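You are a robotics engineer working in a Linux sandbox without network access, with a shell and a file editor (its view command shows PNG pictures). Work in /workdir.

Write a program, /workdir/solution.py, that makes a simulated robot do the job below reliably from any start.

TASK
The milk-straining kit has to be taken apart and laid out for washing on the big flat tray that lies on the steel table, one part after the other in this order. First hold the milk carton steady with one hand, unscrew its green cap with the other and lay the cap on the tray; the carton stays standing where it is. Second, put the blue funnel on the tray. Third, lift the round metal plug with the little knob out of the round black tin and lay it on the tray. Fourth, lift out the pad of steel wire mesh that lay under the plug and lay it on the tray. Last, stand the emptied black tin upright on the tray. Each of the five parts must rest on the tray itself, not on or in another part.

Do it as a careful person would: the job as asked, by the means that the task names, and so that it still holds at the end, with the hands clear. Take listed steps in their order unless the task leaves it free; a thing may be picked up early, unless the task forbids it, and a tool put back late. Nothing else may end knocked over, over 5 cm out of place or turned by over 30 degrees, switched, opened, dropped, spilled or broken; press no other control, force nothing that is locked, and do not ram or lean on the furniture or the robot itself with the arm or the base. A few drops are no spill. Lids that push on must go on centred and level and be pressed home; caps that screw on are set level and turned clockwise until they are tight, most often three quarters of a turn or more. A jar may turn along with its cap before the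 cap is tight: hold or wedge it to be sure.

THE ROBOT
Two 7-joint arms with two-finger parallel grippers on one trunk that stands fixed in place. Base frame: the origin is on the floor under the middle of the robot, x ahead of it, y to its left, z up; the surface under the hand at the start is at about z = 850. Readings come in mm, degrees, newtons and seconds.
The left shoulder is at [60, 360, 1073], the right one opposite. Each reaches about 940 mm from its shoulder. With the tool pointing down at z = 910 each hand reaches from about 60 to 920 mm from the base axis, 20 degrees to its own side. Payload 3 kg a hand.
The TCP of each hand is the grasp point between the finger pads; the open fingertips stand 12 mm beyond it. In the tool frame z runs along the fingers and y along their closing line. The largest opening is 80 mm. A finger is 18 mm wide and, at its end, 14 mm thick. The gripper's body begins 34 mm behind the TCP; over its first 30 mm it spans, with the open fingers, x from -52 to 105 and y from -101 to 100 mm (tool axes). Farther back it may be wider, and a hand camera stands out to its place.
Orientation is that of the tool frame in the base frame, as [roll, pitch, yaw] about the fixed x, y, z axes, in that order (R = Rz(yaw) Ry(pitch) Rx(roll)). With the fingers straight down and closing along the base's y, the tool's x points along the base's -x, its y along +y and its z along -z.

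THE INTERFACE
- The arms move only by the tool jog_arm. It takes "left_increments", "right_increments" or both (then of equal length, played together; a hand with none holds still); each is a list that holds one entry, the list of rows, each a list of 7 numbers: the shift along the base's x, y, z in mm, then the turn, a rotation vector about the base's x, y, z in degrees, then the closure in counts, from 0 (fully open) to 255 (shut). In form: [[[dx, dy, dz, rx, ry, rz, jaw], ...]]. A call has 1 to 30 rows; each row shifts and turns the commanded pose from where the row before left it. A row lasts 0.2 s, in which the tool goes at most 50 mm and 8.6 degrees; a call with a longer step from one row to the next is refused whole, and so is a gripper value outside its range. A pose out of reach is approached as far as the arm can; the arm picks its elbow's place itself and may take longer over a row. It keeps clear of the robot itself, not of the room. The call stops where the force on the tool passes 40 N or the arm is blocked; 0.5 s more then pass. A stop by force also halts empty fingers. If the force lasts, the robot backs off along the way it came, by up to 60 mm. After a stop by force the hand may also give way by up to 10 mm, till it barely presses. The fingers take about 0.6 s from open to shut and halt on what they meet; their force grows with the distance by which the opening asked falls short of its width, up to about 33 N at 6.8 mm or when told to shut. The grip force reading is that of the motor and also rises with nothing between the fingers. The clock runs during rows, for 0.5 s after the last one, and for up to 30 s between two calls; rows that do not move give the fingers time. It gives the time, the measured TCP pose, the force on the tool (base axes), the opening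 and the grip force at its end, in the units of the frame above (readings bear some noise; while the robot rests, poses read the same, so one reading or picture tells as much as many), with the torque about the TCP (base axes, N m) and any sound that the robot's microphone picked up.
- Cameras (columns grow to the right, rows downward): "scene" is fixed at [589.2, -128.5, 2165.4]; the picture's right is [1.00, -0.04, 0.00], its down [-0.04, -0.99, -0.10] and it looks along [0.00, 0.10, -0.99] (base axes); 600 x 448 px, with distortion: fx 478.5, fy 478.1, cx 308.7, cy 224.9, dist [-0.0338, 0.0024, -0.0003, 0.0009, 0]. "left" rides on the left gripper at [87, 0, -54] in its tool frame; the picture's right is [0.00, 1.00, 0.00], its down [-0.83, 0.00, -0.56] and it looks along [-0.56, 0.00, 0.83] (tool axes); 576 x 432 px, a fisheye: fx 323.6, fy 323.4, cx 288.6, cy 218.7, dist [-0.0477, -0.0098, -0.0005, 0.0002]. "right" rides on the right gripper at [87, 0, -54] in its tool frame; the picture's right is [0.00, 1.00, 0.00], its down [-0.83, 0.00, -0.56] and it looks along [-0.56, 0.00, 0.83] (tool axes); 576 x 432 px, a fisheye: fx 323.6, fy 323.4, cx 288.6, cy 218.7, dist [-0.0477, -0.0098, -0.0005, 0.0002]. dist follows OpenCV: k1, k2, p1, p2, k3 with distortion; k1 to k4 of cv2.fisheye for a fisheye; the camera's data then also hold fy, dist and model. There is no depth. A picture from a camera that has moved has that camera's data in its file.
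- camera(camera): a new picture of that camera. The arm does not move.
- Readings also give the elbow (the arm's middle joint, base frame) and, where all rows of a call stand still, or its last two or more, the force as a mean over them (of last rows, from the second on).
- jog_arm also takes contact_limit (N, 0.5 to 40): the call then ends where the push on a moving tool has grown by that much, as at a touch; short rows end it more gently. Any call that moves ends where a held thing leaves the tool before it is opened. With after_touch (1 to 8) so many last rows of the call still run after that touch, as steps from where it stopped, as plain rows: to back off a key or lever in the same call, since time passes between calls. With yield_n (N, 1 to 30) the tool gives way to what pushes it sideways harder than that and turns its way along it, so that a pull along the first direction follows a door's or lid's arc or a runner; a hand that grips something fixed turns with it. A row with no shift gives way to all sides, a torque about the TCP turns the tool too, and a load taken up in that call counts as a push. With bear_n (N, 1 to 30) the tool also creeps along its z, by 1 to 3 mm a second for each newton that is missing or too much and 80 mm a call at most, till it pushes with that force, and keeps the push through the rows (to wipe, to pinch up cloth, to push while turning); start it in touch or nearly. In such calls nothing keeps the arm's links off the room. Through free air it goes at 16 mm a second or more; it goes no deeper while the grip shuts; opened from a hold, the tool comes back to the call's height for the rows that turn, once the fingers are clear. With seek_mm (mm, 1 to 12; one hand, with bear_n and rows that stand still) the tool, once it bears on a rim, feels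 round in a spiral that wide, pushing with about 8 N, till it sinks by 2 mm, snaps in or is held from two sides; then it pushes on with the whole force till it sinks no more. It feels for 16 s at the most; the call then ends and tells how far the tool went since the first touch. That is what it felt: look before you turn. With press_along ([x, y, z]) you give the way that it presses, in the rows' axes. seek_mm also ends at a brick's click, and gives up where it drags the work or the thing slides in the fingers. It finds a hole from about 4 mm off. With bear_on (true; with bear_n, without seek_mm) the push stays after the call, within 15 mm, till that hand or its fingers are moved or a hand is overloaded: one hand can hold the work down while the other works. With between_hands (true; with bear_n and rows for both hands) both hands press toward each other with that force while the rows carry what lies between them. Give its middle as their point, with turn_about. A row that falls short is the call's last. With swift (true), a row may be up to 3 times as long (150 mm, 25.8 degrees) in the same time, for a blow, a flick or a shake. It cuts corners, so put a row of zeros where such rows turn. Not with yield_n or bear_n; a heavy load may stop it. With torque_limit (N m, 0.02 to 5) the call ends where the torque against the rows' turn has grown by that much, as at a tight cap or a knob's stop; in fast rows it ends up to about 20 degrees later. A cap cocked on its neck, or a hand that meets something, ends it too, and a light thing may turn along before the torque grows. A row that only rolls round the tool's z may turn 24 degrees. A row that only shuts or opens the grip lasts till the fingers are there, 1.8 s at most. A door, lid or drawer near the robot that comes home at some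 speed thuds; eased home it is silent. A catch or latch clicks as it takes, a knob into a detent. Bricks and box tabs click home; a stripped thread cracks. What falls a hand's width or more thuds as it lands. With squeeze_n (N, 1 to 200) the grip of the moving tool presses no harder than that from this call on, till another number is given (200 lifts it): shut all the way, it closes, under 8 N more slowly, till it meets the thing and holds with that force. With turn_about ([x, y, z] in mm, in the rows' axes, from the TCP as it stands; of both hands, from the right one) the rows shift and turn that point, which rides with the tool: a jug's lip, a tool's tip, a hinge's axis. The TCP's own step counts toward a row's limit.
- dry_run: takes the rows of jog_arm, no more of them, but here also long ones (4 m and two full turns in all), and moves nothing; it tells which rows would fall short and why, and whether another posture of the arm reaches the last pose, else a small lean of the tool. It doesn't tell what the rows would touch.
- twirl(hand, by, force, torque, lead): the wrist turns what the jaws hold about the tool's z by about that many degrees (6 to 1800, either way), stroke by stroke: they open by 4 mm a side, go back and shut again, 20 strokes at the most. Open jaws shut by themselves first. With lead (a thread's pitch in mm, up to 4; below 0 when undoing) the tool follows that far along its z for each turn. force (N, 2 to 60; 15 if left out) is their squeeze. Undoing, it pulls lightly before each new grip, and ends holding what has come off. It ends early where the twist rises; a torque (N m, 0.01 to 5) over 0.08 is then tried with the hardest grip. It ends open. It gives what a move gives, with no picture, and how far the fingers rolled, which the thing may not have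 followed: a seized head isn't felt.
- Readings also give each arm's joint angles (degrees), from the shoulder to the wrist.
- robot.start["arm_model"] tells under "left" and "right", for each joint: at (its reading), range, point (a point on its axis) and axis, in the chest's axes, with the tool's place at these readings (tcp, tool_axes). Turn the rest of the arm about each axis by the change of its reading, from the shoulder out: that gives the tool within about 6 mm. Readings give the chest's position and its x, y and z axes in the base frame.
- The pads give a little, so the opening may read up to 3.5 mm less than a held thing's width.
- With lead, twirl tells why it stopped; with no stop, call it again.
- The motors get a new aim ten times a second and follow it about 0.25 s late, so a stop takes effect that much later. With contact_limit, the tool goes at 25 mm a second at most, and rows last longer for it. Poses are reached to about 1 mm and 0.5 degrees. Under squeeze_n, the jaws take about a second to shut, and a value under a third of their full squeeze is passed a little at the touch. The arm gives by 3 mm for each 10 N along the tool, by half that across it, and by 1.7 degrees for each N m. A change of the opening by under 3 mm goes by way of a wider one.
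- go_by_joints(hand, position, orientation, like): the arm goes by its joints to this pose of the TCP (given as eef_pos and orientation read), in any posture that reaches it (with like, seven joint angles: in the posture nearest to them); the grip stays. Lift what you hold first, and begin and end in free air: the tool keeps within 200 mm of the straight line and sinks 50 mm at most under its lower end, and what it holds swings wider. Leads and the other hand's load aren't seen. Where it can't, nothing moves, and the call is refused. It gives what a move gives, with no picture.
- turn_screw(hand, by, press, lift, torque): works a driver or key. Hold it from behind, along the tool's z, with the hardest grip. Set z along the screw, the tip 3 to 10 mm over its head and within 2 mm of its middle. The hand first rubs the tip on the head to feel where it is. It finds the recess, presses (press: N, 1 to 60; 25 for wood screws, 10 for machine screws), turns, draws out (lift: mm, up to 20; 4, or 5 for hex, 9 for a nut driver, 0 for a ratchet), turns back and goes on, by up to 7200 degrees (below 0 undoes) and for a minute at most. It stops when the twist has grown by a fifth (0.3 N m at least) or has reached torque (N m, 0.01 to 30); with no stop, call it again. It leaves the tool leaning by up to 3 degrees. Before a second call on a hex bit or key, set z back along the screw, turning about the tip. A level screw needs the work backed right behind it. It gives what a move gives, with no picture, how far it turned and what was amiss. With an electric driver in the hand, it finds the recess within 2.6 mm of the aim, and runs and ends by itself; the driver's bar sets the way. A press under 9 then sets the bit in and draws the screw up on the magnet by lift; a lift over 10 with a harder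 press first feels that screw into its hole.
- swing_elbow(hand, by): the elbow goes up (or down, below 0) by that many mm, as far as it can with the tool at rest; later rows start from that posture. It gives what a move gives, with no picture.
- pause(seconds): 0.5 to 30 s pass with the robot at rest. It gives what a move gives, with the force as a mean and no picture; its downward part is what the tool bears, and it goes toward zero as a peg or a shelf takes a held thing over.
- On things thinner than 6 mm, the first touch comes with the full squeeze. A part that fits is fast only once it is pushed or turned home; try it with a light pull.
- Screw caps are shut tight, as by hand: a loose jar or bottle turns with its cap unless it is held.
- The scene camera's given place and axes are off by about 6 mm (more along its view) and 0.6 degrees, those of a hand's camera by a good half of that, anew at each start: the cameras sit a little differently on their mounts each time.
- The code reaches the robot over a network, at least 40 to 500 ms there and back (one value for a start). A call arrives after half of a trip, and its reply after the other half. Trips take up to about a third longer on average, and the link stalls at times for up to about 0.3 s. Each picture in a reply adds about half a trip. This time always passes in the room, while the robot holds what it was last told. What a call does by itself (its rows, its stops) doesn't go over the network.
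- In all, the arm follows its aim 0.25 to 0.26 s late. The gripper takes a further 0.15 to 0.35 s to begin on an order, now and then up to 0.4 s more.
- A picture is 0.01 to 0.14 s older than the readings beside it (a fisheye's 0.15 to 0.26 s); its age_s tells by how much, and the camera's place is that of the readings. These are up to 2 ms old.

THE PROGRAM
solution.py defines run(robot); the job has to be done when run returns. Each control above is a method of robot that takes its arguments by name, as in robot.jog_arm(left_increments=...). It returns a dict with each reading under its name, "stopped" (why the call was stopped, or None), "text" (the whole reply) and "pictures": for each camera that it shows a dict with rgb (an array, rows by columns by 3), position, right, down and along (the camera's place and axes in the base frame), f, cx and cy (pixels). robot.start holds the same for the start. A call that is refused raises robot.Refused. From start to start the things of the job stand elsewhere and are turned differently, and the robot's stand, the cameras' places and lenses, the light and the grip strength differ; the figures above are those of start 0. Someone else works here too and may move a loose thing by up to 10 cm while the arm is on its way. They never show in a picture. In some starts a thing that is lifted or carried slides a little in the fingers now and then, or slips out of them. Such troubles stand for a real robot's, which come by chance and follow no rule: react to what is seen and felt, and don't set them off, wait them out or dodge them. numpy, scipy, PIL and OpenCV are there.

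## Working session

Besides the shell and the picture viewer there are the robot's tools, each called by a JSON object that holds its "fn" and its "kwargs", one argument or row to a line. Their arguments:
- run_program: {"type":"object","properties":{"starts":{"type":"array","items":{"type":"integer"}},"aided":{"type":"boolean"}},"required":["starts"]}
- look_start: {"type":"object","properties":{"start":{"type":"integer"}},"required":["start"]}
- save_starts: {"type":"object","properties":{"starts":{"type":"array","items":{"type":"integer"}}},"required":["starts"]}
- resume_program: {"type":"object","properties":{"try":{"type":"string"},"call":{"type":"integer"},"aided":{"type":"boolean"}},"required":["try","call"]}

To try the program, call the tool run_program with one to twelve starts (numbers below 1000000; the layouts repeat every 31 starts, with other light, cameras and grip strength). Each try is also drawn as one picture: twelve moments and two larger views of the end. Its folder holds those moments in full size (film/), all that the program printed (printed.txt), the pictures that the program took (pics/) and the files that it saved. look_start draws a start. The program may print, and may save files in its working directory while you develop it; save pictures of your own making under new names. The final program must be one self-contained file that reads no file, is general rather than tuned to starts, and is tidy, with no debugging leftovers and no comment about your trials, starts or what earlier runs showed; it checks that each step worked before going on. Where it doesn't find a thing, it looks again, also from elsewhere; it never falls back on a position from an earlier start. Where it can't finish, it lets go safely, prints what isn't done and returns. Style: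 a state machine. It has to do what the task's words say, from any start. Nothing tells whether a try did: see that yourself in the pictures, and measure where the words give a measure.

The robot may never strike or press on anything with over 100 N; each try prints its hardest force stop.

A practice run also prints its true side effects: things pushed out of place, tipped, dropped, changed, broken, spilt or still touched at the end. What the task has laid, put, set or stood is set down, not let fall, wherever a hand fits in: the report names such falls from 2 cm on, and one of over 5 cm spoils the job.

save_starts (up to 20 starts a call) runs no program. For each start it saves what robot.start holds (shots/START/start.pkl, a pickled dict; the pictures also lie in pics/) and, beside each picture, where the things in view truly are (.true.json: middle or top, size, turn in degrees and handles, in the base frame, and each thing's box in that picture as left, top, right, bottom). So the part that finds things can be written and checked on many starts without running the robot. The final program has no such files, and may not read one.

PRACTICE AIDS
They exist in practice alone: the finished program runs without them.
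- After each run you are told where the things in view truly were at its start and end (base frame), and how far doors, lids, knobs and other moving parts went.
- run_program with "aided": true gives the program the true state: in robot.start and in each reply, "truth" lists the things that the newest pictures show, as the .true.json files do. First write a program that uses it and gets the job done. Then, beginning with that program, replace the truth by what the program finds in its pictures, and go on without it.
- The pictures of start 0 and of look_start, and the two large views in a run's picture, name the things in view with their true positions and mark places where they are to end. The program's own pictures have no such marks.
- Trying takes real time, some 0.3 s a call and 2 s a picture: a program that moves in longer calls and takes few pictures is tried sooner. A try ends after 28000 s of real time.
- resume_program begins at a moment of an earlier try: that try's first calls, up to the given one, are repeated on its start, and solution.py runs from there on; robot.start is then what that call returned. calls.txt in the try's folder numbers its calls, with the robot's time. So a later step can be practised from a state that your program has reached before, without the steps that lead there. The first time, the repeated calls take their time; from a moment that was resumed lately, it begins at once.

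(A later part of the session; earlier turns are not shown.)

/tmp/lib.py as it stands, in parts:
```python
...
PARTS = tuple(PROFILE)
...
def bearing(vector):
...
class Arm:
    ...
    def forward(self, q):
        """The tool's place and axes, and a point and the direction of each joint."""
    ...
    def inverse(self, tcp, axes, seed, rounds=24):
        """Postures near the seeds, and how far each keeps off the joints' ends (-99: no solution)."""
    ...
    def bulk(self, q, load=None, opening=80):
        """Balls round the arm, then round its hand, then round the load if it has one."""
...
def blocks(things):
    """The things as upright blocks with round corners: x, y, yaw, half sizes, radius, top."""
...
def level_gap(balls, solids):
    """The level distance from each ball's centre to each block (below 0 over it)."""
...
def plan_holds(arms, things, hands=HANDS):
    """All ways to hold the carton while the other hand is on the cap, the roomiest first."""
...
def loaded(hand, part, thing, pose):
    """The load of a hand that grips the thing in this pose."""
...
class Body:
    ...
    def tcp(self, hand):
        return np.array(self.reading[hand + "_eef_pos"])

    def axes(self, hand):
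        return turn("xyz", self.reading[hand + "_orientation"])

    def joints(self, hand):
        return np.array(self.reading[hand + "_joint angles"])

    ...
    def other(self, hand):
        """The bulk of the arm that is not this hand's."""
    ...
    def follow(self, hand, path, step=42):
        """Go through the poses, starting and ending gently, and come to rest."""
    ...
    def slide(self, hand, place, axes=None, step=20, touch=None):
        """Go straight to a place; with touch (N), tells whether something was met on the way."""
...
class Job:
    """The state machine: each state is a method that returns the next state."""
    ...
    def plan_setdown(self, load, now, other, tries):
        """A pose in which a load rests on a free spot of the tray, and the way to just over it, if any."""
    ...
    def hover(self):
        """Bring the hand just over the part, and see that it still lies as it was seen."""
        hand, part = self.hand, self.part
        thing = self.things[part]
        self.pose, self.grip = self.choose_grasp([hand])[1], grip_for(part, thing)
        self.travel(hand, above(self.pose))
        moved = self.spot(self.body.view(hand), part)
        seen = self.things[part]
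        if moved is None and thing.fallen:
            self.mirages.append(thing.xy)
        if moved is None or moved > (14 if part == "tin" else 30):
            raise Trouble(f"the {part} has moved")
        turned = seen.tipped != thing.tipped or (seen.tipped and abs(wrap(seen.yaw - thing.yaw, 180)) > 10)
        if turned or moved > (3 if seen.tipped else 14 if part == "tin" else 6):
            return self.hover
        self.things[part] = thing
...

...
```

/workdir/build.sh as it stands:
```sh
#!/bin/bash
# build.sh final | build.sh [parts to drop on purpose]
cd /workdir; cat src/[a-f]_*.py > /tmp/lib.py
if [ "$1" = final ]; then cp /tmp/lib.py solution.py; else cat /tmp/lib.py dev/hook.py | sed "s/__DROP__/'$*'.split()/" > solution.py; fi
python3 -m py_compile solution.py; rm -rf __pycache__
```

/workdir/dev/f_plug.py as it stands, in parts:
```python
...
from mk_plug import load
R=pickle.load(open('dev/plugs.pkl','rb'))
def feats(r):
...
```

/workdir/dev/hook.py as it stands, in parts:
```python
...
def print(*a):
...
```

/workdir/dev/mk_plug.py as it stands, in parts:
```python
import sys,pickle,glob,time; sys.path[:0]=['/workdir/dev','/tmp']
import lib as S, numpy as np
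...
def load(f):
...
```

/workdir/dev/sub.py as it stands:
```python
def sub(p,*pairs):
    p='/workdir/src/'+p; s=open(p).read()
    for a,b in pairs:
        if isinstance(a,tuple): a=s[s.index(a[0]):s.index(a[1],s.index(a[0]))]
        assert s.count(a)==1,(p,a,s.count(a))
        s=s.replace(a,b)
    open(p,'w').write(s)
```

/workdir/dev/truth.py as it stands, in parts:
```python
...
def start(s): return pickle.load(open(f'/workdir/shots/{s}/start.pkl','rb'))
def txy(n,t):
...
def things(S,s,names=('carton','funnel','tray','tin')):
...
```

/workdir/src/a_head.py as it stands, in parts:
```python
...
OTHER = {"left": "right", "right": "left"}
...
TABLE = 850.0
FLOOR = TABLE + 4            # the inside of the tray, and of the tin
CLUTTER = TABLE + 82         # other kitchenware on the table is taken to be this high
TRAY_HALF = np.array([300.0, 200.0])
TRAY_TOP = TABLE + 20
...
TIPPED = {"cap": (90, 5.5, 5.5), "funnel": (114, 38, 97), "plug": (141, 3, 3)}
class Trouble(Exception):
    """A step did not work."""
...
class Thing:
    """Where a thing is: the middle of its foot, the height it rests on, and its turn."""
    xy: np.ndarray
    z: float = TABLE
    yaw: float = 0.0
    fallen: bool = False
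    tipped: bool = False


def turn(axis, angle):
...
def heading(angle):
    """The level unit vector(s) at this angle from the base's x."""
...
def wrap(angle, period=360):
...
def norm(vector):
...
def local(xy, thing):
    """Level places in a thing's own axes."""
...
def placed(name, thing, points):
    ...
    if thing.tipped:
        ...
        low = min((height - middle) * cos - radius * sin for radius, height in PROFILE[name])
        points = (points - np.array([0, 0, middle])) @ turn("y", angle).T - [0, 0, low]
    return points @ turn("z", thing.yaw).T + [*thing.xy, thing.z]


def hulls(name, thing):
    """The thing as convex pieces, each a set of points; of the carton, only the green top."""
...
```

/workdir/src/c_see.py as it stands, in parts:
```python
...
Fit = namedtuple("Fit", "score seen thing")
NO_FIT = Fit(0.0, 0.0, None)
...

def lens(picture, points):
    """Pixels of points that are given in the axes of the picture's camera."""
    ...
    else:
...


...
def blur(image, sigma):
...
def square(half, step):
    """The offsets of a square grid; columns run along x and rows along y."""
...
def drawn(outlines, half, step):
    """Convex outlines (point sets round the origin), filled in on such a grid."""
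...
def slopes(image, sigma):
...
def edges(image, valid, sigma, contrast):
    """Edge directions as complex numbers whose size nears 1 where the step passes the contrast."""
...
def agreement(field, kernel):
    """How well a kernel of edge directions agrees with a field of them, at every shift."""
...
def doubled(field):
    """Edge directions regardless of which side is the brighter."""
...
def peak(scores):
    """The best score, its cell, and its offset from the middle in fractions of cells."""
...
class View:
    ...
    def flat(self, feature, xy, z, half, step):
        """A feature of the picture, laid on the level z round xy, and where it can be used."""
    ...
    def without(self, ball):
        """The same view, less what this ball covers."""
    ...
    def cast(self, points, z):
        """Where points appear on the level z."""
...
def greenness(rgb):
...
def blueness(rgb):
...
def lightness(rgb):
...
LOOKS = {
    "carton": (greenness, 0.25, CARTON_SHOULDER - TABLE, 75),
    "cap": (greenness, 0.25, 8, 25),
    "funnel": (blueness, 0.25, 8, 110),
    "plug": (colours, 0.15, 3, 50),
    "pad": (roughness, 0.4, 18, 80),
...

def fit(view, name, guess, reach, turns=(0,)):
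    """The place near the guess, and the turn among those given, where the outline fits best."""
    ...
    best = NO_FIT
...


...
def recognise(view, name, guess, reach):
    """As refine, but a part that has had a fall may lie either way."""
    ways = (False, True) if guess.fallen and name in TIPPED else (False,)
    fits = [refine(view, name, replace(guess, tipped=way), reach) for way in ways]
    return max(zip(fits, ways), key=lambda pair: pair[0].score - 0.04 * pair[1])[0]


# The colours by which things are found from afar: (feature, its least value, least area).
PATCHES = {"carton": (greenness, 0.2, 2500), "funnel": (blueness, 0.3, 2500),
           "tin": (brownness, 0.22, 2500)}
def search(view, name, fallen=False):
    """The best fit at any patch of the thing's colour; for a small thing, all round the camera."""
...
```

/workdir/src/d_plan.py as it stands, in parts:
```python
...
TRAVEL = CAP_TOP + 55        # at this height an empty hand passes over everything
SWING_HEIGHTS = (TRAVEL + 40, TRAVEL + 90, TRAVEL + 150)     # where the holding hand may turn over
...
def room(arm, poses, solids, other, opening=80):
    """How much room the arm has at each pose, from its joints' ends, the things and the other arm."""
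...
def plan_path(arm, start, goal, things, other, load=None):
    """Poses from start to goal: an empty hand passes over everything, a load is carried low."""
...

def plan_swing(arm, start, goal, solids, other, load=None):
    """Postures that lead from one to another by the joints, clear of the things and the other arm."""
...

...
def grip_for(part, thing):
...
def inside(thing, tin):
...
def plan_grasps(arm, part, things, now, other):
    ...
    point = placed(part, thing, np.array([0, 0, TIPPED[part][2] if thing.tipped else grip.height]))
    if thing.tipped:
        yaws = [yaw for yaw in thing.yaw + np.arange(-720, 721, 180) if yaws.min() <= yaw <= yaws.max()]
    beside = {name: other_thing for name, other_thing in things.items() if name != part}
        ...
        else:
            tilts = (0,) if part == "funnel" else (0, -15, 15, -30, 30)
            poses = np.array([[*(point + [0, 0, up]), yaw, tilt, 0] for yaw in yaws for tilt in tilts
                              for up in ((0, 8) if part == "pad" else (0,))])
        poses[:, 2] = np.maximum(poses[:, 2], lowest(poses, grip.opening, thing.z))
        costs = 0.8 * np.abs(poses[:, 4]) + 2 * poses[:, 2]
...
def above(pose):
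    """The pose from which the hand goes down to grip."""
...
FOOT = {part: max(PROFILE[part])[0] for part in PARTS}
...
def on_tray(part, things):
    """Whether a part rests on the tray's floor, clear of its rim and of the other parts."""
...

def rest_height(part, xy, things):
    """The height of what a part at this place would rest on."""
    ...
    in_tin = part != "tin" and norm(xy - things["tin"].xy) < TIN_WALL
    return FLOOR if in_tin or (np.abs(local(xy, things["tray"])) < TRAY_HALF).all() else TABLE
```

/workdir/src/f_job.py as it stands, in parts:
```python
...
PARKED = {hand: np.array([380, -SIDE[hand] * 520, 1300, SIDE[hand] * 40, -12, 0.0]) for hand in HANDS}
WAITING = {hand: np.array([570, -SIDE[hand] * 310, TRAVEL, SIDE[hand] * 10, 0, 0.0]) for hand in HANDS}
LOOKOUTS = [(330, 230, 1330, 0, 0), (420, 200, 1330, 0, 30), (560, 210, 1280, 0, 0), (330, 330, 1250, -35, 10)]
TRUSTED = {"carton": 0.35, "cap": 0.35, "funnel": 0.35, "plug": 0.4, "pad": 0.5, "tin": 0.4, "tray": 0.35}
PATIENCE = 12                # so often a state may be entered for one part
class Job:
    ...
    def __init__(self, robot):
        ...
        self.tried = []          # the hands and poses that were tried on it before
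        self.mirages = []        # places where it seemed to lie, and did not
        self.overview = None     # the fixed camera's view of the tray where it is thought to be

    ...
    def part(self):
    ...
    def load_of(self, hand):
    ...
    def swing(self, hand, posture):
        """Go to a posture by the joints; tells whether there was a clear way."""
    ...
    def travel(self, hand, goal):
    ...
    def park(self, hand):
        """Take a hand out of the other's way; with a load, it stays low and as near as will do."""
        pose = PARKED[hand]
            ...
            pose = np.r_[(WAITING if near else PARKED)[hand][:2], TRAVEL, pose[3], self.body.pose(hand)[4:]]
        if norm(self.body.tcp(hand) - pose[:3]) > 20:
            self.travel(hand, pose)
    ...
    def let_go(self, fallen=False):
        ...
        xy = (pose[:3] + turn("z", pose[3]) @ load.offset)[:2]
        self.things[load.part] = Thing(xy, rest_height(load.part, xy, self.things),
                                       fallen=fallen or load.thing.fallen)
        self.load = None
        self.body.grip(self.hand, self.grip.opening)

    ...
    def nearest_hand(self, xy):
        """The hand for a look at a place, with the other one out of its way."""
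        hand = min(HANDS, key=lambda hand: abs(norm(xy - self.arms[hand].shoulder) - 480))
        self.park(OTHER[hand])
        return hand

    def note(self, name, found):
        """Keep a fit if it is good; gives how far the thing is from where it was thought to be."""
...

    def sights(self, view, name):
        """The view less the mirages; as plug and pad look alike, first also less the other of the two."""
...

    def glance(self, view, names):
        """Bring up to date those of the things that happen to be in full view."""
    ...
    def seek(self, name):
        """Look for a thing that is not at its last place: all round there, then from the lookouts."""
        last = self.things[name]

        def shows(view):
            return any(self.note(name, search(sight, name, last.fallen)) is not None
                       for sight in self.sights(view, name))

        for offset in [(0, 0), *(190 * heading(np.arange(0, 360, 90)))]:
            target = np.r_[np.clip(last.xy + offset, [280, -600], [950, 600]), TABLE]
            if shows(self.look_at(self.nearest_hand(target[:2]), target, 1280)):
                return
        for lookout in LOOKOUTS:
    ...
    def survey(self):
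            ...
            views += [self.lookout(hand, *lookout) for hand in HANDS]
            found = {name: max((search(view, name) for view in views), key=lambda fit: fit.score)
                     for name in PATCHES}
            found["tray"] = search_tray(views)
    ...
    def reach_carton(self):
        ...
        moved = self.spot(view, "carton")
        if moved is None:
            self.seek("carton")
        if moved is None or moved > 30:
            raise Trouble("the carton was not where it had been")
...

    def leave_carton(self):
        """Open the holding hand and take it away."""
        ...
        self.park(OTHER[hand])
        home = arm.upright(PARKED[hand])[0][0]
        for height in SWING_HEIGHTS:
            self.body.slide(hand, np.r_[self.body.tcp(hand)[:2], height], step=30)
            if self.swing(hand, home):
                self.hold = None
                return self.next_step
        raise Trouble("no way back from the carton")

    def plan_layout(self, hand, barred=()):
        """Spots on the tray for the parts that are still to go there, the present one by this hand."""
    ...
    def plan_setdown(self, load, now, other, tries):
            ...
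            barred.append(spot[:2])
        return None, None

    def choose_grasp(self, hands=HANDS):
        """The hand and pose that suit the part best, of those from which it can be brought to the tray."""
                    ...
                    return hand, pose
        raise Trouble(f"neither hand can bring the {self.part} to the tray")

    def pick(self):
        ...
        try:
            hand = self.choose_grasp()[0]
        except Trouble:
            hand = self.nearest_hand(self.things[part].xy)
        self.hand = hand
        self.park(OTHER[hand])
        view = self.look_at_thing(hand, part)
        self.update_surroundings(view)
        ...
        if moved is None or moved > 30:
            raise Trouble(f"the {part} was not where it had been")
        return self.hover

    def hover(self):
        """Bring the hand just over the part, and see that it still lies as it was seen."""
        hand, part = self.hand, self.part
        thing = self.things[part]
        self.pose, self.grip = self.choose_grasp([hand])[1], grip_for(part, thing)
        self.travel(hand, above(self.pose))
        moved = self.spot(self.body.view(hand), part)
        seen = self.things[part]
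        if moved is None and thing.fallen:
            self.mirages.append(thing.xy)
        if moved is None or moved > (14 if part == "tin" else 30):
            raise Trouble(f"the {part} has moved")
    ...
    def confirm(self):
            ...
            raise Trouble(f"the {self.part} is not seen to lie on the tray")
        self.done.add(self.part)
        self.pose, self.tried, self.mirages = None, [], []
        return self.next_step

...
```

```bash
cd /workdir; cp -r src src_024; python3 - <<'E'
import sys; sys.path.insert(0,'dev')
from sub import sub
sub('a_head.py',
('''    """Where a thing is: the middle of its foot, the height it rests on, and its turn."""
''','''    """Where a thing is: the middle of its foot, the height it rests on, its turn, and its lean that way."""
'''),
('''    yaw: float = 0.0
    fallen''','''    yaw: float = 0.0
    lean: float = 0.0
    fallen'''),
('''.T - [0, 0, low]
    return points''','''.T - [0, 0, low]
    elif thing.lean:
        points = points @ turn("y", thing.lean).T
    return points'''))
sub('c_see.py',
(("def fit(view, name, guess, reach, turns=(0,)):","# The colours by which"),
'''def scale_for(view, name, thing, reach):
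    """The level on which a thing's outline is looked for, and the size of a cell there."""
    _, _, height, size = LOOKS[name]
    level = hulls(name, thing)[..., 2].max() / 2 + thing.z / 2 if thing.tipped else thing.z + height
    return level, max(norm(np.r_[thing.xy, level] - view.eye) / 330, (size + reach) / 140, size / 45, 0.9)


def silhouette(view, name, thing, level, step):
    return drawn([view.cast(piece, level) - thing.xy for piece in hulls(name, thing)], LOOKS[name][3], step)


def fit(view, name, guess, reach, turns=(0,)):
    """The place near the guess, and the turn among those given, where the outline fits best."""
    feature, contrast, _, size = LOOKS[name]
    level, step = scale_for(view, name, guess, reach)
    field, usable = edges(*view.flat(feature, guess.xy, level, size + reach, step), 1.3, contrast)
    sides = doubled if name == "plug" else np.asarray       # a mirror may be the brighter or the darker
    best = NO_FIT
    for angle in turns:
        thing = replace(guess, yaw=guess.yaw + angle)
        kernel = slopes(silhouette(view, name, thing, level, step), 0.8)
        score, (row, col), offset = peak(agreement(sides(field), sides(kernel)))
        if score > best.score:
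            weight = np.abs(kernel)
            seen = (usable[row:row + len(weight), col:col + len(weight)] * weight).sum() / weight.sum()
            thing.xy = guess.xy + offset * step
            best = Fit(score, seen, thing)
    return best


def plug_flaws(view, plug, score):
    """What speaks against a fit of the plug: gaps in its outline, the grain of the mesh, and colour."""
    feature, contrast, _, size = LOOKS["plug"]
    level, step = scale_for(view, "plug", plug, 0)
    shape = silhouette(view, "plug", plug, level, step)
    rgb, valid = view.flat(np.asarray, plug.xy, level, size, step)
    field, usable = edges(feature(rgb), valid, 1.3, contrast)
    kernel = slopes(shape, 0.8)
    sector = (np.angle(kernel, deg=True) // 30 % 12).astype(int).ravel()
    whole, seen, found = (np.bincount(sector, part.ravel(), 12) for part in (
        np.abs(kernel), np.abs(kernel) * usable, (doubled(field) * doubled(kernel).conj()).real))
    arcs = np.sort(found[seen > whole / 2] / seen[seen > whole / 2])
    within, around = usable & (blur(shape, 3 / step) > 0.97), usable & (blur(shape, 6 / step) > 0.03)
    if len(arcs) < 4 or not within.any():
        return score
    grain = np.median(view.flat(roughness, plug.xy, level, size, step)[0][within])
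    coloured = np.mean(np.maximum(greenness(rgb), blueness(rgb))[around] > 0.2)
    return np.maximum([score - arcs[:len(arcs) // 2].mean(), grain + 2.4, coloured - 0.08], 0) @ [0.5, 0.7, 3]


def refine(view, name, guess, reach):
    """Fit from coarse to fine; the score is that of the part of the outline in view."""
    if name == "carton":
        turns = range(-90, 90, 6), range(-6, 7, 2), np.arange(-2, 2.1, 0.5)
    elif guess.tipped:
        turns = range(-180, 180, 15), range(-15, 16, 5), range(-4, 5, 2)
    else:
        turns = [(0,)] * 3
    for distance, angles in zip((reach, 12, 4), turns):
        found = fit(view, name, guess, distance, angles)
        if found.seen < 0.3:
            return NO_FIT
        guess = found.thing
    score = found.score / max(found.seen, 0.6)
    return Fit(score - (plug_flaws(view, guess, score) if name == "plug" else 0), found.seen, guess)


def recognise(view, name, guess, reach):
    """As refine, but a part that has had a fall may lie either way."""
    upright = refine(view, name, replace(guess, tipped=False), reach)
    if guess.fallen and name in TIPPED:
        tipped = refine(view, name, replace(guess, tipped=True), reach)
        if tipped.score > upright.score + 0.04:      # many edges look somewhat like a tipped plug
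            return tipped._replace(score=tipped.score - 0.14 * (name == "plug"))
    return upright


'''))
sub('d_plan.py',
(("def rest_height(part, xy, things):","    return FLOOR if in_tin"),
'''def settled(part, thing, things):
    """The part as it would rest at its place: on the pad, in the tin, across the tray's rim, or flat."""
    thing, tray = replace(thing, z=FLOOR, lean=0), things["tray"]
    if part == "plug" and "pad" in things and norm(thing.xy - things["pad"].xy) < 30:
        return replace(thing, z=things["pad"].z + 35)
    if part != "tin" and inside(thing, things["tin"]):
        return thing
    place = local(thing.xy, tray)
    beyond = np.abs(place) - TRAY_HALF + 4
    out, axis = beyond.max(), beyond.argmax()
    if out > 0:
        thing.z = TABLE
    if thing.fallen and not thing.tipped and part in ("funnel", "plug", "tin") and abs(out) < FOOT[part] - 4:
        slope = (TRAY_TOP - thing.z) / (FOOT[part] + abs(out))
        thing.z, thing.lean = thing.z + slope * FOOT[part], np.degrees(np.arcsin(slope))
        thing.yaw = tray.yaw + 90 * axis + 180 * (place[axis] * out < 0)
    return thing
'''),
('''    return FLOOR if in_tin or (np.abs(local(xy, things["tray"])) < TRAY_HALF).all() else TABLE
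''',''),
('''    if thing.tipped:
        yaws = [yaw''','''    if thing.tipped and part != "cap":
        yaws = [yaw'''),
('''            tilts = (0,) if part == "funnel" else (0, -15, 15, -30, 30)
            poses = np.array([[*(point + [0, 0, up]), yaw, tilt, 0] for yaw in yaws for tilt in tilts
                              for up in ((0, 8) if part == "pad" else (0,))])
''','''            tilts = (0, -15, 15, -30, 30) if thing.fallen or part != "funnel" else (0,)
            poses = np.array([[*(point + [0, 0, up]), yaw, tilt, 0] for yaw in yaws for tilt in tilts
                              for up in ((0, 8) if part == "pad" else (0,))])
        if part == "cap" and thing.tipped:
            poses = poses[np.abs(wrap(poses[:, 3] - thing.yaw, 90)) < 25]
'''),
('''def plan_swing(''','''def plan_wait(arm, now, things, other, swept, load):
    """The way to a pose near the way to the tray where a load is out of the room that the other arm sweeps."""
    solids, tray = blocks(things), things["tray"]
    spots = (square(320, 40) + now[:2]).reshape(-1, 2)
    poses = np.array([[*xy, z, now[3], 0, 0] for xy in spots[spots[:, 0] > 320] for z in (CLUTTER + 45, TRAVEL)])
    over = (level_gap(poses, solids[solids[:, 6] != TRAY_TOP]) < 50).any(1)
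    costs = norm(poses[:, :2] - now[:2]) + norm(poses[:, :2] - tray.xy) + poses[:, 2] + 150 * over
    poses = poses[np.argsort(costs + 2 * np.maximum(np.abs(poses[:, 1]) - 280, 0))]
    for batch in np.array_split(poses, 12):
        for pose in batch[room(arm, batch, solids, swept) > 25][:2]:
            path = plan_path(arm, now, pose, things, other, load)
            if path is not None:
                return path
    return None


def plan_swing('''))
sub('f_job.py',
(('WAITING = {','LOOKOUTS ='),''),
('"plug": 0.4,','"plug": 0.33,'),
('''        self.mirages = []        # places where it seemed to lie, and did not
''','''        self.fell_at = None      # where it slipped from the hand
        self.mirages = []        # places where it then seemed to lie, and did not
'''),
(('''        """Take a hand out of the other's way; with a load''','''        if norm(self.body.tcp(hand) - pose[:3]) > 20:'''),
'''        """Take a hand out of the other's way; with a load, it stays low."""
        pose = PARKED[hand]
        if self.load_of(hand):
            pose = np.r_[pose[:2], TRAVEL, pose[3], self.body.pose(hand)[4:]]
'''),
('''        self.things[load.part] = Thing(xy, rest_height(load.part, xy, self.things),
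                                       fallen=fallen or load.thing.fallen)
        self.load = None
''','''        self.things[load.part] = settled(load.part, Thing(xy, fallen=fallen or load.thing.fallen), self.things)
        self.load, self.fell_at, self.mirages = None, xy if fallen else None, []
'''),
(('    def sights(self, view, name):','    def glance('),
'''    def sight(self, view, name):
        """The view less the mirages and, as plug and pad look alike, less the other once it is laid."""
        for xy in self.mirages if name == self.part else ():
            view = view.without([*xy, FLOOR + 10, FOOT[name]])
        twin = {"plug": "pad", "pad": "plug"}.get(name)
        return view.without([*self.things[twin].xy, FLOOR + 12, 40]) if twin in self.done else view

    def spot(self, view, name, reach=115):
        """Find a thing again near its last place, as note does; a fallen plug may be back on the pad."""
        view, guesses, fits = self.sight(view, name), [self.things[name]], []
        if name == "plug" and guesses[0].fallen and "pad" not in self.done:
            guesses.append(settled(name, replace(guesses[0], xy=self.things["pad"].xy), self.things))
        for guess, distance in zip(guesses, (reach, 25)):
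            fits.append(recognise(view, name, guess, distance))
            if fits[-1].thing and name != "carton":
                resting = settled(name, fits[-1].thing, self.things)
                if resting.z != guess.z:
                    fits[-1] = recognise(view, name, resting, 30)
        return self.note(name, max(fits, key=lambda found: found.score))

    def doubt(self, name):
        """A small part that has had a fall is not where it seemed to be: take that place for a mirage."""
        if self.things[name].fallen and name not in PATCHES:
            self.mirages.append(self.things[name].xy)

'''),
('''        last = self.things[name]

        def shows(view):
            return any(self.note(name, search(sight, name, last.fallen)) is not None
                       for sight in self.sights(view, name))

        for offset in [(0, 0), *(190 * heading(np.arange(0, 360, 90)))]:
            target = np.r_[np.clip(last.xy + offset, [280, -600], [950, 600]), TABLE]
''','''        last = self.things[name]
        middle = last.xy if self.fell_at is None else self.fell_at

        def shows(view):
            return self.note(name, search(self.sight(view, name), name, last.fallen)) is not None

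        self.doubt(name)
        for offset in [(0, 0), *(190 * heading(np.arange(0, 360, 90)))]:
            target = np.r_[np.clip(middle + offset, [280, -600], [950, 600]), TABLE]
'''),
(('''        self.park(OTHER[hand])
        home = arm''','''        raise Trouble("no way back'''),
'''        home = arm.upright(PARKED[hand])[0][0]
        self.make_way(OTHER[hand], home)
        for height in SWING_HEIGHTS:
            self.body.slide(hand, np.r_[self.body.tcp(hand)[:2], height], step=30)
            if self.swing(hand, home):
                self.hold = None
                return self.next_step
            self.park(OTHER[hand])
'''),
('''    def leave_carton(self):''','''    def make_way(self, hand, home):
        """Take the hand with the cap aside as far as the other arm needs to rise and to swing home."""
        path, arm, joints = None, self.arms[OTHER[hand]], self.body.joints(OTHER[hand])
        if self.load_of(hand):
            risen = arm.inverse(np.r_[self.hold.back[:2], SWING_HEIGHTS[0]], self.hold.axes, joints)[0][0]
            swept = arm.bulk(np.r_[np.linspace(joints, risen, 3), np.linspace(risen, home, 10)]).reshape(-1, 4)
            path = plan_wait(self.arms[hand], self.body.pose(hand), self.things, self.body.other(hand),
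                             swept, self.load)
        if path is None:
            self.park(hand)
        else:
            self.body.follow(hand, path, step=28)

    def leave_carton(self):'''),
('''        try:
            hand = self.choose_grasp()[0]
        except Trouble:
            hand = self.nearest_hand(self.things[part].xy)
        self.hand = hand
''','''        able = self.choose_grasp()[0]
        hand = self.hand = able or self.nearest_hand(self.things[part].xy)
'''),
('''            raise Trouble(f"the {part} was not where it had been")
        return self.hover
''','''            raise Trouble(f"the {part} was not where it had been")
        if not able and on_tray(part, self.things):
            print(f"The {part} has fallen on the tray where no hand can take it, and stays there.")
            return self.tick_off
        return self.hover
'''),
('''        raise Trouble(f"neither hand can bring the {self.part} to the tray")
''','''        return None, None
'''),
('''grip_for(part, thing)
        self.travel(hand, above(self.pose))
''','''grip_for(part, thing)
        if self.pose is None:
            raise Trouble(f"the {hand} hand cannot bring the {part} to the tray")
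        self.travel(hand, above(self.pose))
'''),
('''        if moved is None and thing.fallen:
            self.mirages.append(thing.xy)
''','''        if moved is None:
            self.doubt(part)
'''),
('''        self.done.add(self.part)
        self.pose, self.tried, self.mirages = None, [], []
''','''        return self.tick_off

    def tick_off(self):
        self.done.add(self.part)
        self.pose, self.tried, self.fell_at, self.mirages = None, [], None, []
'''))
E
./build.sh; grep -n "rest_height\|sights\|WAITING" src/*.py; grep -n "Thing(" src/*.py | grep -v "^src/a" | cut -c1-170
```

```text
src/c_see.py:291:        return max((recognise(view, name, Thing(view.eye[:2] + offset, fallen=fallen), 85)
src/c_see.py:299:    fits = [recognise(view, name, Thing(places[labels == i + 1].mean(0), fallen=fallen), 70)
src/c_see.py:326:            best = Fit(score, 1.0, Thing(middle + offset * step, TABLE, yaw))
src/f_job.py:108:        self.things[load.part] = settled(load.part, Thing(xy, fallen=fallen or load.thing.fallen), self.things)
src/f_job.py:236:            self.things["cap"] = Thing(self.things["carton"].xy)
src/f_job.py:283:        self.things["cap"] = Thing(self.body.tcp(hand)[:2], self.body.tcp(hand)[2] - 13)
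src/f_job.py:373:            self.things["pad"] = Thing(self.things["tin"].xy, FLOOR)
src/f_job.py:374:            self.things["plug"] = Thing(self.things["tin"].xy, FLOOR + 35)
src/f_job.py:465:        self.things["tray"], self.overview = Thing(tray.xy + shift, TABLE, tray.yaw + twist), view
```

```bash
cd /workdir; python3 - <<'E'
import sys; sys.path.insert(0,'dev')
from sub import sub
sub('f_job.py',("180)) > 10)","180)) > 15)"))
E
./build.sh; cat > dev/fake.py <<'E'
import sys,pickle,glob; sys.path[:0]=['/workdir/dev','/tmp']
import lib as S, numpy as np
from truth import *
from mk_plug import load
np.set_printoptions(precision=1,suppress=True,linewidth=170)
class R: pass
def put(j,hand,q):
    tcp,ax,_,_=j.arms[hand].forward(q); r=j.body.reading
    r[hand+'_eef_pos']=tcp[0]; r[hand+'_orientation']=S.Rotation.from_matrix(ax[0]).as_euler('xyz',degrees=True); r[hand+'_joint angles']=np.ravel(q)
def job(s):
    r=R(); r.start=start(s%31); j=S.Job(r)
    for h in S.HANDS: put(j,h,j.arms[h].upright(S.PARKED[h])[0][0])
    return j
def at(f,fallen=True):
    d,v=load(f); j=job(int(f.split('start')[1].split('/')[0]))
    j.things={k:S.Thing(np.array(t[0]),t[1],t[2],tipped=t[3]) for k,t in d['things'].items()}
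    j.done=set(S.PARTS[:S.PARTS.index(d['part'])]); j.things[d['part']].fallen=fallen
    return j,v,d
E
cat > dev/t_fall.py <<'E'
from fake import *
for run,pat in (('024_start30','*pick_plug'),('024_start35','*pick_plug'),('024_start45','*pick_plug'),('024_start32','*pick_cap'),('024_start43','*pick_funnel'),('024_start34','*pick_funnel'),('024_start38','*pick_plug')):
    fs=sorted(glob.glob(f'/workdir/runs/{run}/v{pat}.pkl'))
    for f in fs[1:3] if 'cap' not in pat else fs[:2]:
        j,v,d=at(f); p=d['part']; t=d['truth'][p]
        sc=[]; note=j.note; j.note=lambda n,fd:(sc.append(fd.score),note(n,fd))[1]
        m=j.spot(v,p); th=j.things[p]
        print(run,f[-24:],'score %.2f'%sc[0],'moved',m and round(m),th.xy-txy(p,t),'z %.0f lean %.0f yaw %.0f'%(th.z,th.lean,th.yaw),th.tipped,'| true z',t['centre'][2],'tilt',t['tilt'],'->',*j.choose_grasp())
E
cd dev; python3 t_fall.py
```

```text
024_start30 t30/v104_l_pick_plug.pkl score 0.89 moved 1 [0.5 0.5] z 889 lean 0 yaw 0 False | true z 902.0 tilt 0 -> left [370.5 149.5 912.  -34.1   0.    0. ]
024_start30 t30/v106_l_pick_plug.pkl score 0.06 moved None [142.9 -80.2] z 850 lean 0 yaw 0 False | true z 902.0 tilt 0 -> left [512.9  68.8 873.   12.2  30.    0. ]
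024_start35 t35/v110_l_pick_plug.pkl score 0.40 moved 44 [-1.1  0.7] z 868 lean 24 yaw 240 True | true z 879.0 tilt 21 -> left [ 566.9  165.7  889.6 -120.   -15.     0. ]
024_start35 t35/v112_l_pick_plug.pkl score 0.43 moved 4 [-6.4 -0.6] z 854 lean 0 yaw 56 True | true z 879.0 tilt 21 -> None None
024_start45 t45/v104_l_pick_plug.pkl score 0.52 moved 61 [-2.5 -1. ] z 867 lean 22 yaw 270 False | true z 883.0 tilt 0 -> left [618.5 212.4 888.    1.    0.    0. ]
024_start45 t45/v106_l_pick_plug.pkl score 0.35 moved 3 [-5.5  2.2] z 854 lean 0 yaw -30 True | true z 883.0 tilt 0 -> None None
024_start32 rt32/v041_r_pick_cap.pkl score 0.61 moved 39 [-0.5 -0.1] z 850 lean 0 yaw 75 True | true z 864.0 tilt 90 -> right [ 438.5 -133.1  864.    91.     0.     0. ]
024_start32 rt32/v043_r_pick_cap.pkl score 0.62 moved 0 [-0.6 -0.3] z 850 lean 0 yaw 75 True | true z 864.0 tilt 90 -> right [ 438.4 -133.3  864.    90.9    0.     0. ]
024_start43 3/v071_l_pick_funnel.pkl score 0.63 moved 93 [0.8 1.1] z 854 lean 0 yaw 0 False | true z 916.0 tilt 0 -> left [861.8  72.2 956.  -34.8 -30.    0. ]
024_start43 3/v073_l_pick_funnel.pkl score 0.68 moved 0 [0.7 0.7] z 854 lean 0 yaw 0 False | true z 916.0 tilt 0 -> left [861.7  71.8 956.  -34.8 -30.    0. ]
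024_start34 4/v080_l_pick_funnel.pkl score 0.71 moved 34 [-3.9 -9.1] z 854 lean 0 yaw 0 False | true z 924.0 tilt 7 -> right [ 595.4 -134.1  956.    37.9    0.     0. ]
024_start34 4/v083_r_pick_funnel.pkl score 0.71 moved 2 [-1.9 -9.5] z 854 lean 0 yaw 0 False | true z 924.0 tilt 7 -> right [ 597.3 -134.4  956.    37.8    0.     0. ]
024_start38 t38/v116_l_pick_plug.pkl score 0.63 moved 66 [-2.7  0.7] z 850 lean 0 yaw 0 False | true z 863.0 tilt 0 -> left [560.3 165.7 873.   23.7  15.    0. ]
024_start38 t38/v118_l_pick_plug.pkl score 0.57 moved 2 [-1.4 -0.9] z 850 lean 0 yaw 0 False | true z 863.0 tilt 0 -> left [561.6 164.1 873.   23.6  15.    0. ]
```

```bash
cd /workdir/dev; cat > t_wait.py <<'E'
from fake import *
import time
for s in range(int(sys.argv[1]),31,2):
    j=job(s); j.things=things(S,s); c=j.things['carton']
    hold=S.plan_holds(j.arms,j.things)[0]; j.hold=hold; hand=j.hand=S.OTHER[hold.hand]; arm=j.arms[hand]
    pose=np.r_[c.xy,S.CAP_GRIP+40,S.bearing(c.xy-arm.shoulder),0,0]
    put(j,hand,arm.upright(pose)[0][0]); put(j,hold.hand,j.arms[hold.hand].inverse(hold.tcp,hold.axes,hold.joints)[0][0])
    j.load=S.loaded(hand,'cap',S.Thing(c.xy,pose[2]-13),pose)
    if j.plan_setdown(j.load,j.body.pose(hand),j.body.other(hand),2)[1] is not None: print(s,'direct'); continue
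    put(j,hold.hand,hold.joints); t=time.time()
    out=[]; j.body.follow=lambda h,path,step=0:(out.append(path),put(j,h,j.arms[h].upright(path[-1])[0][0]))
    a=j.arms[hold.hand]; home=a.upright(S.PARKED[hold.hand])[0][0]
    j.make_way(hand,home); t=time.time()-t
    q=a.inverse(np.r_[hold.back[:2],S.SWING_HEIGHTS[0]],hold.axes,hold.joints)[0][0]
    ok=S.plan_swing(a,q,home,S.blocks(j.things),j.body.other(hold.hand)) is not None
    print(s,hand,'carton',c.xy,'wait',out[0][-1],'len %.0f'%S.norm(np.diff(out[0][:,:3],axis=0)).sum(),'swing',ok,'%.1fs'%t)
E
export OMP_NUM_THREADS=1; python3 t_wait.py 0 > /tmp/a.txt & python3 t_wait.py 1 > /tmp/b.txt; wait; sort -n /tmp/a.txt /tmp/b.txt
```

```text
0 direct
1 direct
2 direct
3 direct
4 right carton [347. -96.] wait [ 467.  -296.   977.    42.6    0.     0. ] len 345 swing True 0.6s
5 right carton [ 349. -191.] wait [ 349.  -311.  1111.    30.3    0.     0. ] len 133 swing True 0.6s
6 direct
7 left carton [462.  36.] wait [622.  196.  977.  -38.9   0.    0. ] len 347 swing True 0.6s
8 direct
9 left carton [377.   9.] wait [537.  129.  977.  -47.9   0.    0. ] len 285 swing True 0.5s
10 right carton [ 541. -121.] wait [ 701.  -201.   977.    26.4    0.     0. ] len 271 swing True 0.4s
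11 direct
12 left carton [532.  97.] wait [772.  137.  977.  -29.2   0.    0. ] len 323 swing True 0.5s
13 direct
14 direct
15 direct
16 left carton [371. -72.] wait [571.   88.  977.  -54.2   0.    0. ] len 369 swing True 0.6s
17 left carton [451.  65.] wait [771. 145. 977. -37.   0.   0.] len 432 swing True 1.0s
18 direct
19 direct
20 left carton [400. -71.] wait [440.   89.  977.  -51.7   0.    0. ] len 315 swing True 0.7s
21 direct
22 direct
23 direct
24 right carton [ 521. -294.] wait [ 801.  -214.  1111.     8.1    0.     0. ] len 339 swing True 0.6s
25 direct
26 direct
27 left carton [321.  28.] wait [601.  228.  977.  -51.8   0.    0. ] len 442 swing True 0.6s
28 direct
29 right carton [292.  55.] wait [ 532.  -145.   977.    60.8    0.     0. ] len 417 swing True 0.5s
30 direct<sys>:0: UserWarning: Gimbal lock detected. Setting third angle to zero since it is not possible to uniquely determine all angles.
<sys>:0: UserWarning: Gimbal lock detected. Setting third angle to zero since it is not possible to uniquely determine all angles.
```

```bash
cd /workdir/dev; cat > t_tip.py <<'E'
from fake import *
R=pickle.load(open('plugs.pkl','rb'))
L=[r[0] for r in R if r[1] and r[7]][:16:2]+sorted(glob.glob('/workdir/runs/024_start35/v1[12]*pick_plug.pkl'))[:4]+sorted(glob.glob('/workdir/runs/024_start45/v1[01]*pick_plug.pkl'))[1:5]
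T=[]
for f in L:
    d,v=load(f); t=d['truth']['plug']; th={k:S.Thing(np.array(x[0]),x[1],x[2]) for k,x in d['things'].items()}
    g=S.settled('plug',S.Thing(np.array(t['centre'][:2],float),fallen=True),th)
    a=S.refine(v,'plug',g,20); b=S.refine(v,'plug',S.replace(g,tipped=True),20); c=S.refine(v,'plug',S.replace(g,z=854,lean=0),20)
    print(f[14:],t['centre'],t['tilt'],'z %.0f lean %.0f'%(g.z,g.lean),'up %.2f tipped %.2f flat %.2f'%(a.score,b.score,c.score))
    rgb,valid=v.flat(np.asarray,g.xy,g.z+3,60,0.75); T.append(np.clip(rgb*1.2,0,255).astype(np.uint8)[::-1,:,::-1])
import cv2; T+=[T[0]*0]*(16-len(T)); cv2.imwrite('../view/tip.png',np.vstack([np.hstack(T[:8]),np.hstack(T[8:16])]))
E
python3 t_tip.py
```

```text
011_start4/v074_l_pick_plug.pkl [417.0, 194.0, 871.0] 140 z 854 lean 0 up 0.48 tipped 0.55 flat 0.48
011_start4/v078_l_pick_plug.pkl [417.0, 194.0, 871.0] 140 z 854 lean 0 up 0.51 tipped 0.67 flat 0.51
011_start4/v083_l_pick_plug.pkl [417.0, 194.0, 871.0] 140 z 854 lean 0 up 0.50 tipped 0.69 flat 0.50
011_start4/v088_l_pick_plug.pkl [417.0, 194.0, 871.0] 140 z 854 lean 0 up 0.46 tipped 0.67 flat 0.46
011_start4/v093_l_pick_plug.pkl [417.0, 194.0, 871.0] 140 z 854 lean 0 up 0.48 tipped 0.62 flat 0.48
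011_start4/v098_l_pick_plug.pkl [417.0, 194.0, 871.0] 140 z 854 lean 0 up 0.46 tipped 0.60 flat 0.46
011_start4/v103_l_pick_plug.pkl [417.0, 194.0, 871.0] 140 z 854 lean 0 up 0.50 tipped 0.67 flat 0.50
011_start4/v108_l_pick_plug.pkl [417.0, 194.0, 871.0] 140 z 854 lean 0 up 0.47 tipped 0.71 flat 0.47
024_start35/v110_l_pick_plug.pkl [568.0, 165.0, 879.0] 21 z 865 lean 19 up 0.41 tipped 0.54 flat 0.55
024_start35/v112_l_pick_plug.pkl [568.0, 165.0, 879.0] 21 z 865 lean 19 up 0.48 tipped 0.51 flat 0.53
024_start35/v114_l_pick_plug.pkl [568.0, 165.0, 879.0] 21 z 865 lean 19 up 0.45 tipped 0.52 flat 0.52
024_start35/v116_l_pick_plug.pkl [568.0, 165.0, 879.0] 21 z 865 lean 19 up 0.51 tipped 0.52 flat 0.56
024_start45/v106_l_pick_plug.pkl [621.0, 222.0, 883.0] 0 z 866 lean 21 up 0.43 tipped 0.46 flat 0.43
024_start45/v108_l_pick_plug.pkl [621.0, 222.0, 883.0] 0 z 866 lean 21 up 0.48 tipped 0.51 flat 0.47
024_start45/v110_l_pick_plug.pkl [621.0, 222.0, 883.0] 0 z 866 lean 21 up 0.48 tipped 0.51 flat 0.50
024_start45/v112_l_pick_plug.pkl [621.0, 222.0, 883.0] 0 z 866 lean 21 up 0.47 tipped 0.53 flat 0.49
```

View /workdir/view/tip.png

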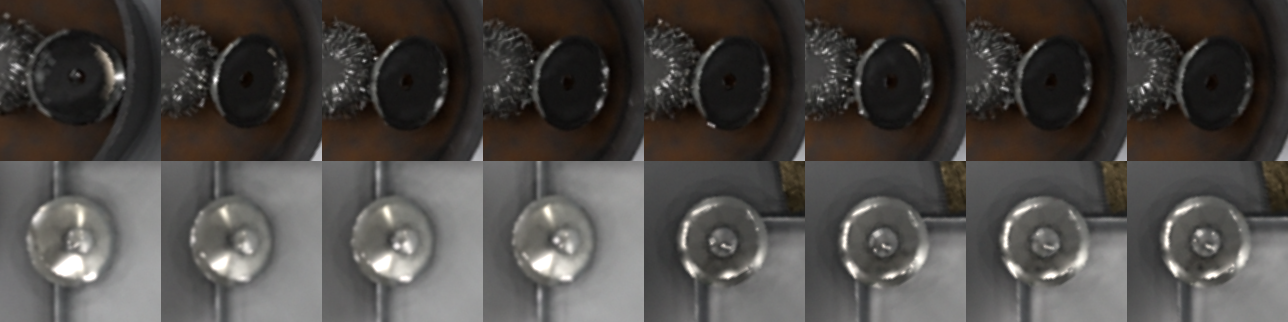

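```bash
cd /workdir; python3 - <<'E'
import sys; sys.path.insert(0,'dev')
from sub import sub
sub('c_see.py',
('''    """What speaks against a fit of the plug: gaps in its outline, the grain of the mesh, and colour."""''',
'''    """What speaks against a fit of the plug: gaps in its outline, mesh, colour, an underside not black."""'''),
(('''    grain = np.median(view.flat(roughness, plug.xy''','''def refine('''),
'''    gaps = score - arcs[:len(arcs) // 2].mean()
    grain = np.median(view.flat(roughness, plug.xy, level, size, step)[0][within]) + 2.4
    colour = np.mean(np.maximum(greenness(rgb), blueness(rgb))[around] > 0.2) - 0.08
    light = np.median(lightness(rgb)[within]) - np.percentile(lightness(view.rgb), 75) + 0.7
    return np.maximum([gaps, grain, colour, light * plug.tipped], 0) @ [0.5, 0.7, 3, 0.5] + 0.05 * plug.tipped


'''),
(('''    upright = refine(view, name, replace(guess, tipped=False), reach)''','''# The colours by which'''),
'''    ways = (False, True) if guess.fallen and name in TIPPED else (False,)
    fits = [refine(view, name, replace(guess, tipped=way), reach) for way in ways]
    return max(zip(fits, ways), key=lambda pair: pair[0].score - 0.04 * (pair[1] and name != "plug"))[0]


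'''))
E
./build.sh; cd dev; python3 t_tip.py | cut -c1-130; cat > t_pl2.py <<'E'
from fake import *
R=pickle.load(open('plugs.pkl','rb')); out={}
for r in R:
    if r[1] and (r[9]>8 or r[2]<0.3 or r[3]<.6): continue
    d,v=load(r[0]); th=S.Thing(r[4],r[5],r[6],tipped=r[7]); s=r[2]-S.plug_flaws(v,th,r[2])
    k=('true',r[7],r[0].split('_')[-2] if 'plug' in r[0] else 'rest') if r[1] else ('false',r[7],'')
    out.setdefault(k,[]).append((round(float(s),2),r[0][14:]))
np.set_printoptions(precision=2)
for k,v in sorted(out.items()):
    v.sort(reverse=k[0]=='false'); print(k,len(v),np.array([a for a,b in v[:16]]),v[0][1],v[1][1])
E
python3 t_pl2.py; python3 t_fall.py | cut -c1-190 | head -6
```

```text
011_start4/v074_l_pick_plug.pkl [417.0, 194.0, 871.0] 140 z 854 lean 0 up 0.48 tipped 0.50 flat 0.48
011_start4/v078_l_pick_plug.pkl [417.0, 194.0, 871.0] 140 z 854 lean 0 up 0.51 tipped 0.62 flat 0.51
011_start4/v083_l_pick_plug.pkl [417.0, 194.0, 871.0] 140 z 854 lean 0 up 0.50 tipped 0.64 flat 0.50
011_start4/v088_l_pick_plug.pkl [417.0, 194.0, 871.0] 140 z 854 lean 0 up 0.46 tipped 0.62 flat 0.46
011_start4/v093_l_pick_plug.pkl [417.0, 194.0, 871.0] 140 z 854 lean 0 up 0.48 tipped 0.57 flat 0.48
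011_start4/v098_l_pick_plug.pkl [417.0, 194.0, 871.0] 140 z 854 lean 0 up 0.46 tipped 0.55 flat 0.46
011_start4/v103_l_pick_plug.pkl [417.0, 194.0, 871.0] 140 z 854 lean 0 up 0.50 tipped 0.62 flat 0.50
011_start4/v108_l_pick_plug.pkl [417.0, 194.0, 871.0] 140 z 854 lean 0 up 0.47 tipped 0.66 flat 0.47
024_start35/v110_l_pick_plug.pkl [568.0, 165.0, 879.0] 21 z 865 lean 19 up 0.41 tipped 0.23 flat 0.55
024_start35/v112_l_pick_plug.pkl [568.0, 165.0, 879.0] 21 z 865 lean 19 up 0.48 tipped 0.20 flat 0.53
024_start35/v114_l_pick_plug.pkl [568.0, 165.0, 879.0] 21 z 865 lean 19 up 0.45 tipped 0.21 flat 0.52
024_start35/v116_l_pick_plug.pkl [568.0, 165.0, 879.0] 21 z 865 lean 19 up 0.51 tipped 0.21 flat 0.56
024_start45/v106_l_pick_plug.pkl [621.0, 222.0, 883.0] 0 z 866 lean 21 up 0.43 tipped 0.27 flat 0.43
024_start45/v108_l_pick_plug.pkl [621.0, 222.0, 883.0] 0 z 866 lean 21 up 0.48 tipped 0.32 flat 0.47
024_start45/v110_l_pick_plug.pkl [621.0, 222.0, 883.0] 0 z 866 lean 21 up 0.48 tipped 0.32 flat 0.50
024_start45/v112_l_pick_plug.pkl [621.0, 222.0, 883.0] 0 z 866 lean 21 up 0.47 tipped 0.34 flat 0.49
('false', False, '') 230 [0.52 0.5  0.49 0.44 0.41 0.41 0.39 0.39 0.39 0.35 0.35 0.35 0.34 0.34 0.33 0.33] 014_start3/v099_r_pick_tin.pkl 014_start3/v102_r_pick_tin.pkl
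('false', True, '') 778 [0.52 0.42 0.39 0.39 0.39 0.38 0.38 0.38 0.38 0.36 0.36 0.34 0.33 0.33 0.33 0.33] 021_start28/v110_l_pick_tin.pkl 021_start23/v112_l_pick_tin.pkl
('true', False, 'confirm') 54 [0.43 0.45 0.47 0.47 0.47 0.47 0.47 0.48 0.48 0.48 0.48 0.49 0.49 0.49 0.49 0.51] 022_start30/v137_r_confirm_plug.pkl 024_start34/v148_l_confirm_plug.pkl
('true', False, 'hover') 38 [0.41 0.45 0.53 0.53 0.56 0.6  0.63 0.66 0.67 0.67 0.67 0.68 0.68 0.68 0.68 0.68] 022_start25/v111_l_hover_plug.pkl 022_start30/v122_r_hover_plug.pkl
('true', False, 'pick') 166 [0.37 0.4  0.4  0.4  0.4  0.4  0.41 0.41 0.42 0.42 0.42 0.43 0.43 0.43 0.43 0.43] 022_start30/v110_r_pick_plug.pkl 021_start25/v144_r_pick_plug.pkl
('true', False, 'rest') 147 [-0.24  0.1   0.13  0.23  0.24  0.25  0.28  0.3   0.3   0.3   0.31  0.31  0.32  0.32  0.32  0.33] 022_start37/v123_l_pick_pad.pkl 023_start42/v098_l_hover_pad.pkl
('true', True, 'pick') 7 [0.55 0.57 0.62 0.62 0.62 0.64 0.66] 011_start4/v098_l_pick_plug.pkl 011_start4/v093_l_pick_plug.pkl
024_start30 t30/v104_l_pick_plug.pkl score 0.89 moved 1 [0.5 0.5] z 889 lean 0 yaw 0 False | true z 902.0 tilt 0 -> left [370.5 149.5 912.  -34.1   0.    0. ]
024_start30 t30/v106_l_pick_plug.pkl score 0.11 moved None [142.9 -80.2] z 850 lean 0 yaw 0 False | true z 902.0 tilt 0 -> left [512.9  68.8 873.   12.2  30.    0. ]
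024_start35 t35/v110_l_pick_plug.pkl score 0.39 moved 49 [-6.  -0.1] z 868 lean 24 yaw 360 False | true z 879.0 tilt 21 -> left [571.3 164.9 888.8  -6.2   0.    0. ]
024_start35 t35/v112_l_pick_plug.pkl score 0.47 moved 6 [-5.2 -0.2] z 866 lean 21 yaw 360 False | true z 879.0 tilt 21 -> left [571.1 164.8 887.7  -6.2   0.    0. ]
024_start45 t45/v104_l_pick_plug.pkl score 0.52 moved 61 [-2.5 -1. ] z 867 lean 22 yaw 270 False | true z 883.0 tilt 0 -> left [618.5 212.4 888.    1.    0.    0. ]
024_start45 t45/v106_l_pick_plug.pkl score 0.43 moved 2 [-1.7 -0.5] z 866 lean 21 yaw 270 False | true z 883.0 tilt 0 -> left [619.3 213.2 887.7  16.1   0.    0. ]
```

```bash
cd /workdir; python3 - <<'E'
import sys; sys.path.insert(0,'dev')
from sub import sub
sub('c_see.py',
(" @ [0.5, 0.7, 3, 0.5] + 0.05 * plug.tipped"," @ [0.5, 0.7, 3, 0.5]"),
('''    return Fit(score - (plug_flaws(view, guess, score) if name == "plug" else 0), found.seen, guess)
''','''    if name == "plug":
        score -= plug_flaws(view, guess, score)
    return Fit(score - 0.04 * guess.tipped, found.seen, guess)
'''),
('''    fits = [refine(view, name, replace(guess, tipped=way), reach) for way in ways]
    return max(zip(fits, ways), key=lambda pair: pair[0].score - 0.04 * (pair[1] and name != "plug"))[0]
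''','''    return best_of(refine(view, name, replace(guess, tipped=way), reach) for way in ways)
'''),
('''def lens(''','''def best_of(fits):
    return max(fits, key=lambda found: found.score, default=NO_FIT)


def lens('''),
('''        return max((recognise(view, name, Thing(view.eye[:2] + offset, fallen=fallen), 85)
                    for offset in square(300, 150).reshape(-1, 2)), key=lambda found: found.score)
''','''        return best_of(recognise(view, name, Thing(view.eye[:2] + offset, fallen=fallen), 85)
                       for offset in square(300, 150).reshape(-1, 2))
'''),
('''    fits = [recognise(view, name, Thing(places[labels == i + 1].mean(0), fallen=fallen), 70)
            for i in np.argsort(-sizes)[:4] if sizes[i] > area]
    return max(fits, key=lambda found: found.score, default=NO_FIT)
''','''    return best_of(recognise(view, name, Thing(places[labels == i + 1].mean(0), fallen=fallen), 70)
                   for i in np.argsort(-sizes)[:4] if sizes[i] > area)
'''))
sub('f_job.py',
('max(fits, key=lambda found: found.score))','best_of(fits))'),
('''{name: max((search(view, name) for view in views), key=lambda fit: fit.score)
                     for name in PATCHES}''','''{name: best_of(search(view, name) for view in views) for name in PATCHES}'''))
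E
./build.sh cap funnel plug pad tin
```

```text
(no output)
```

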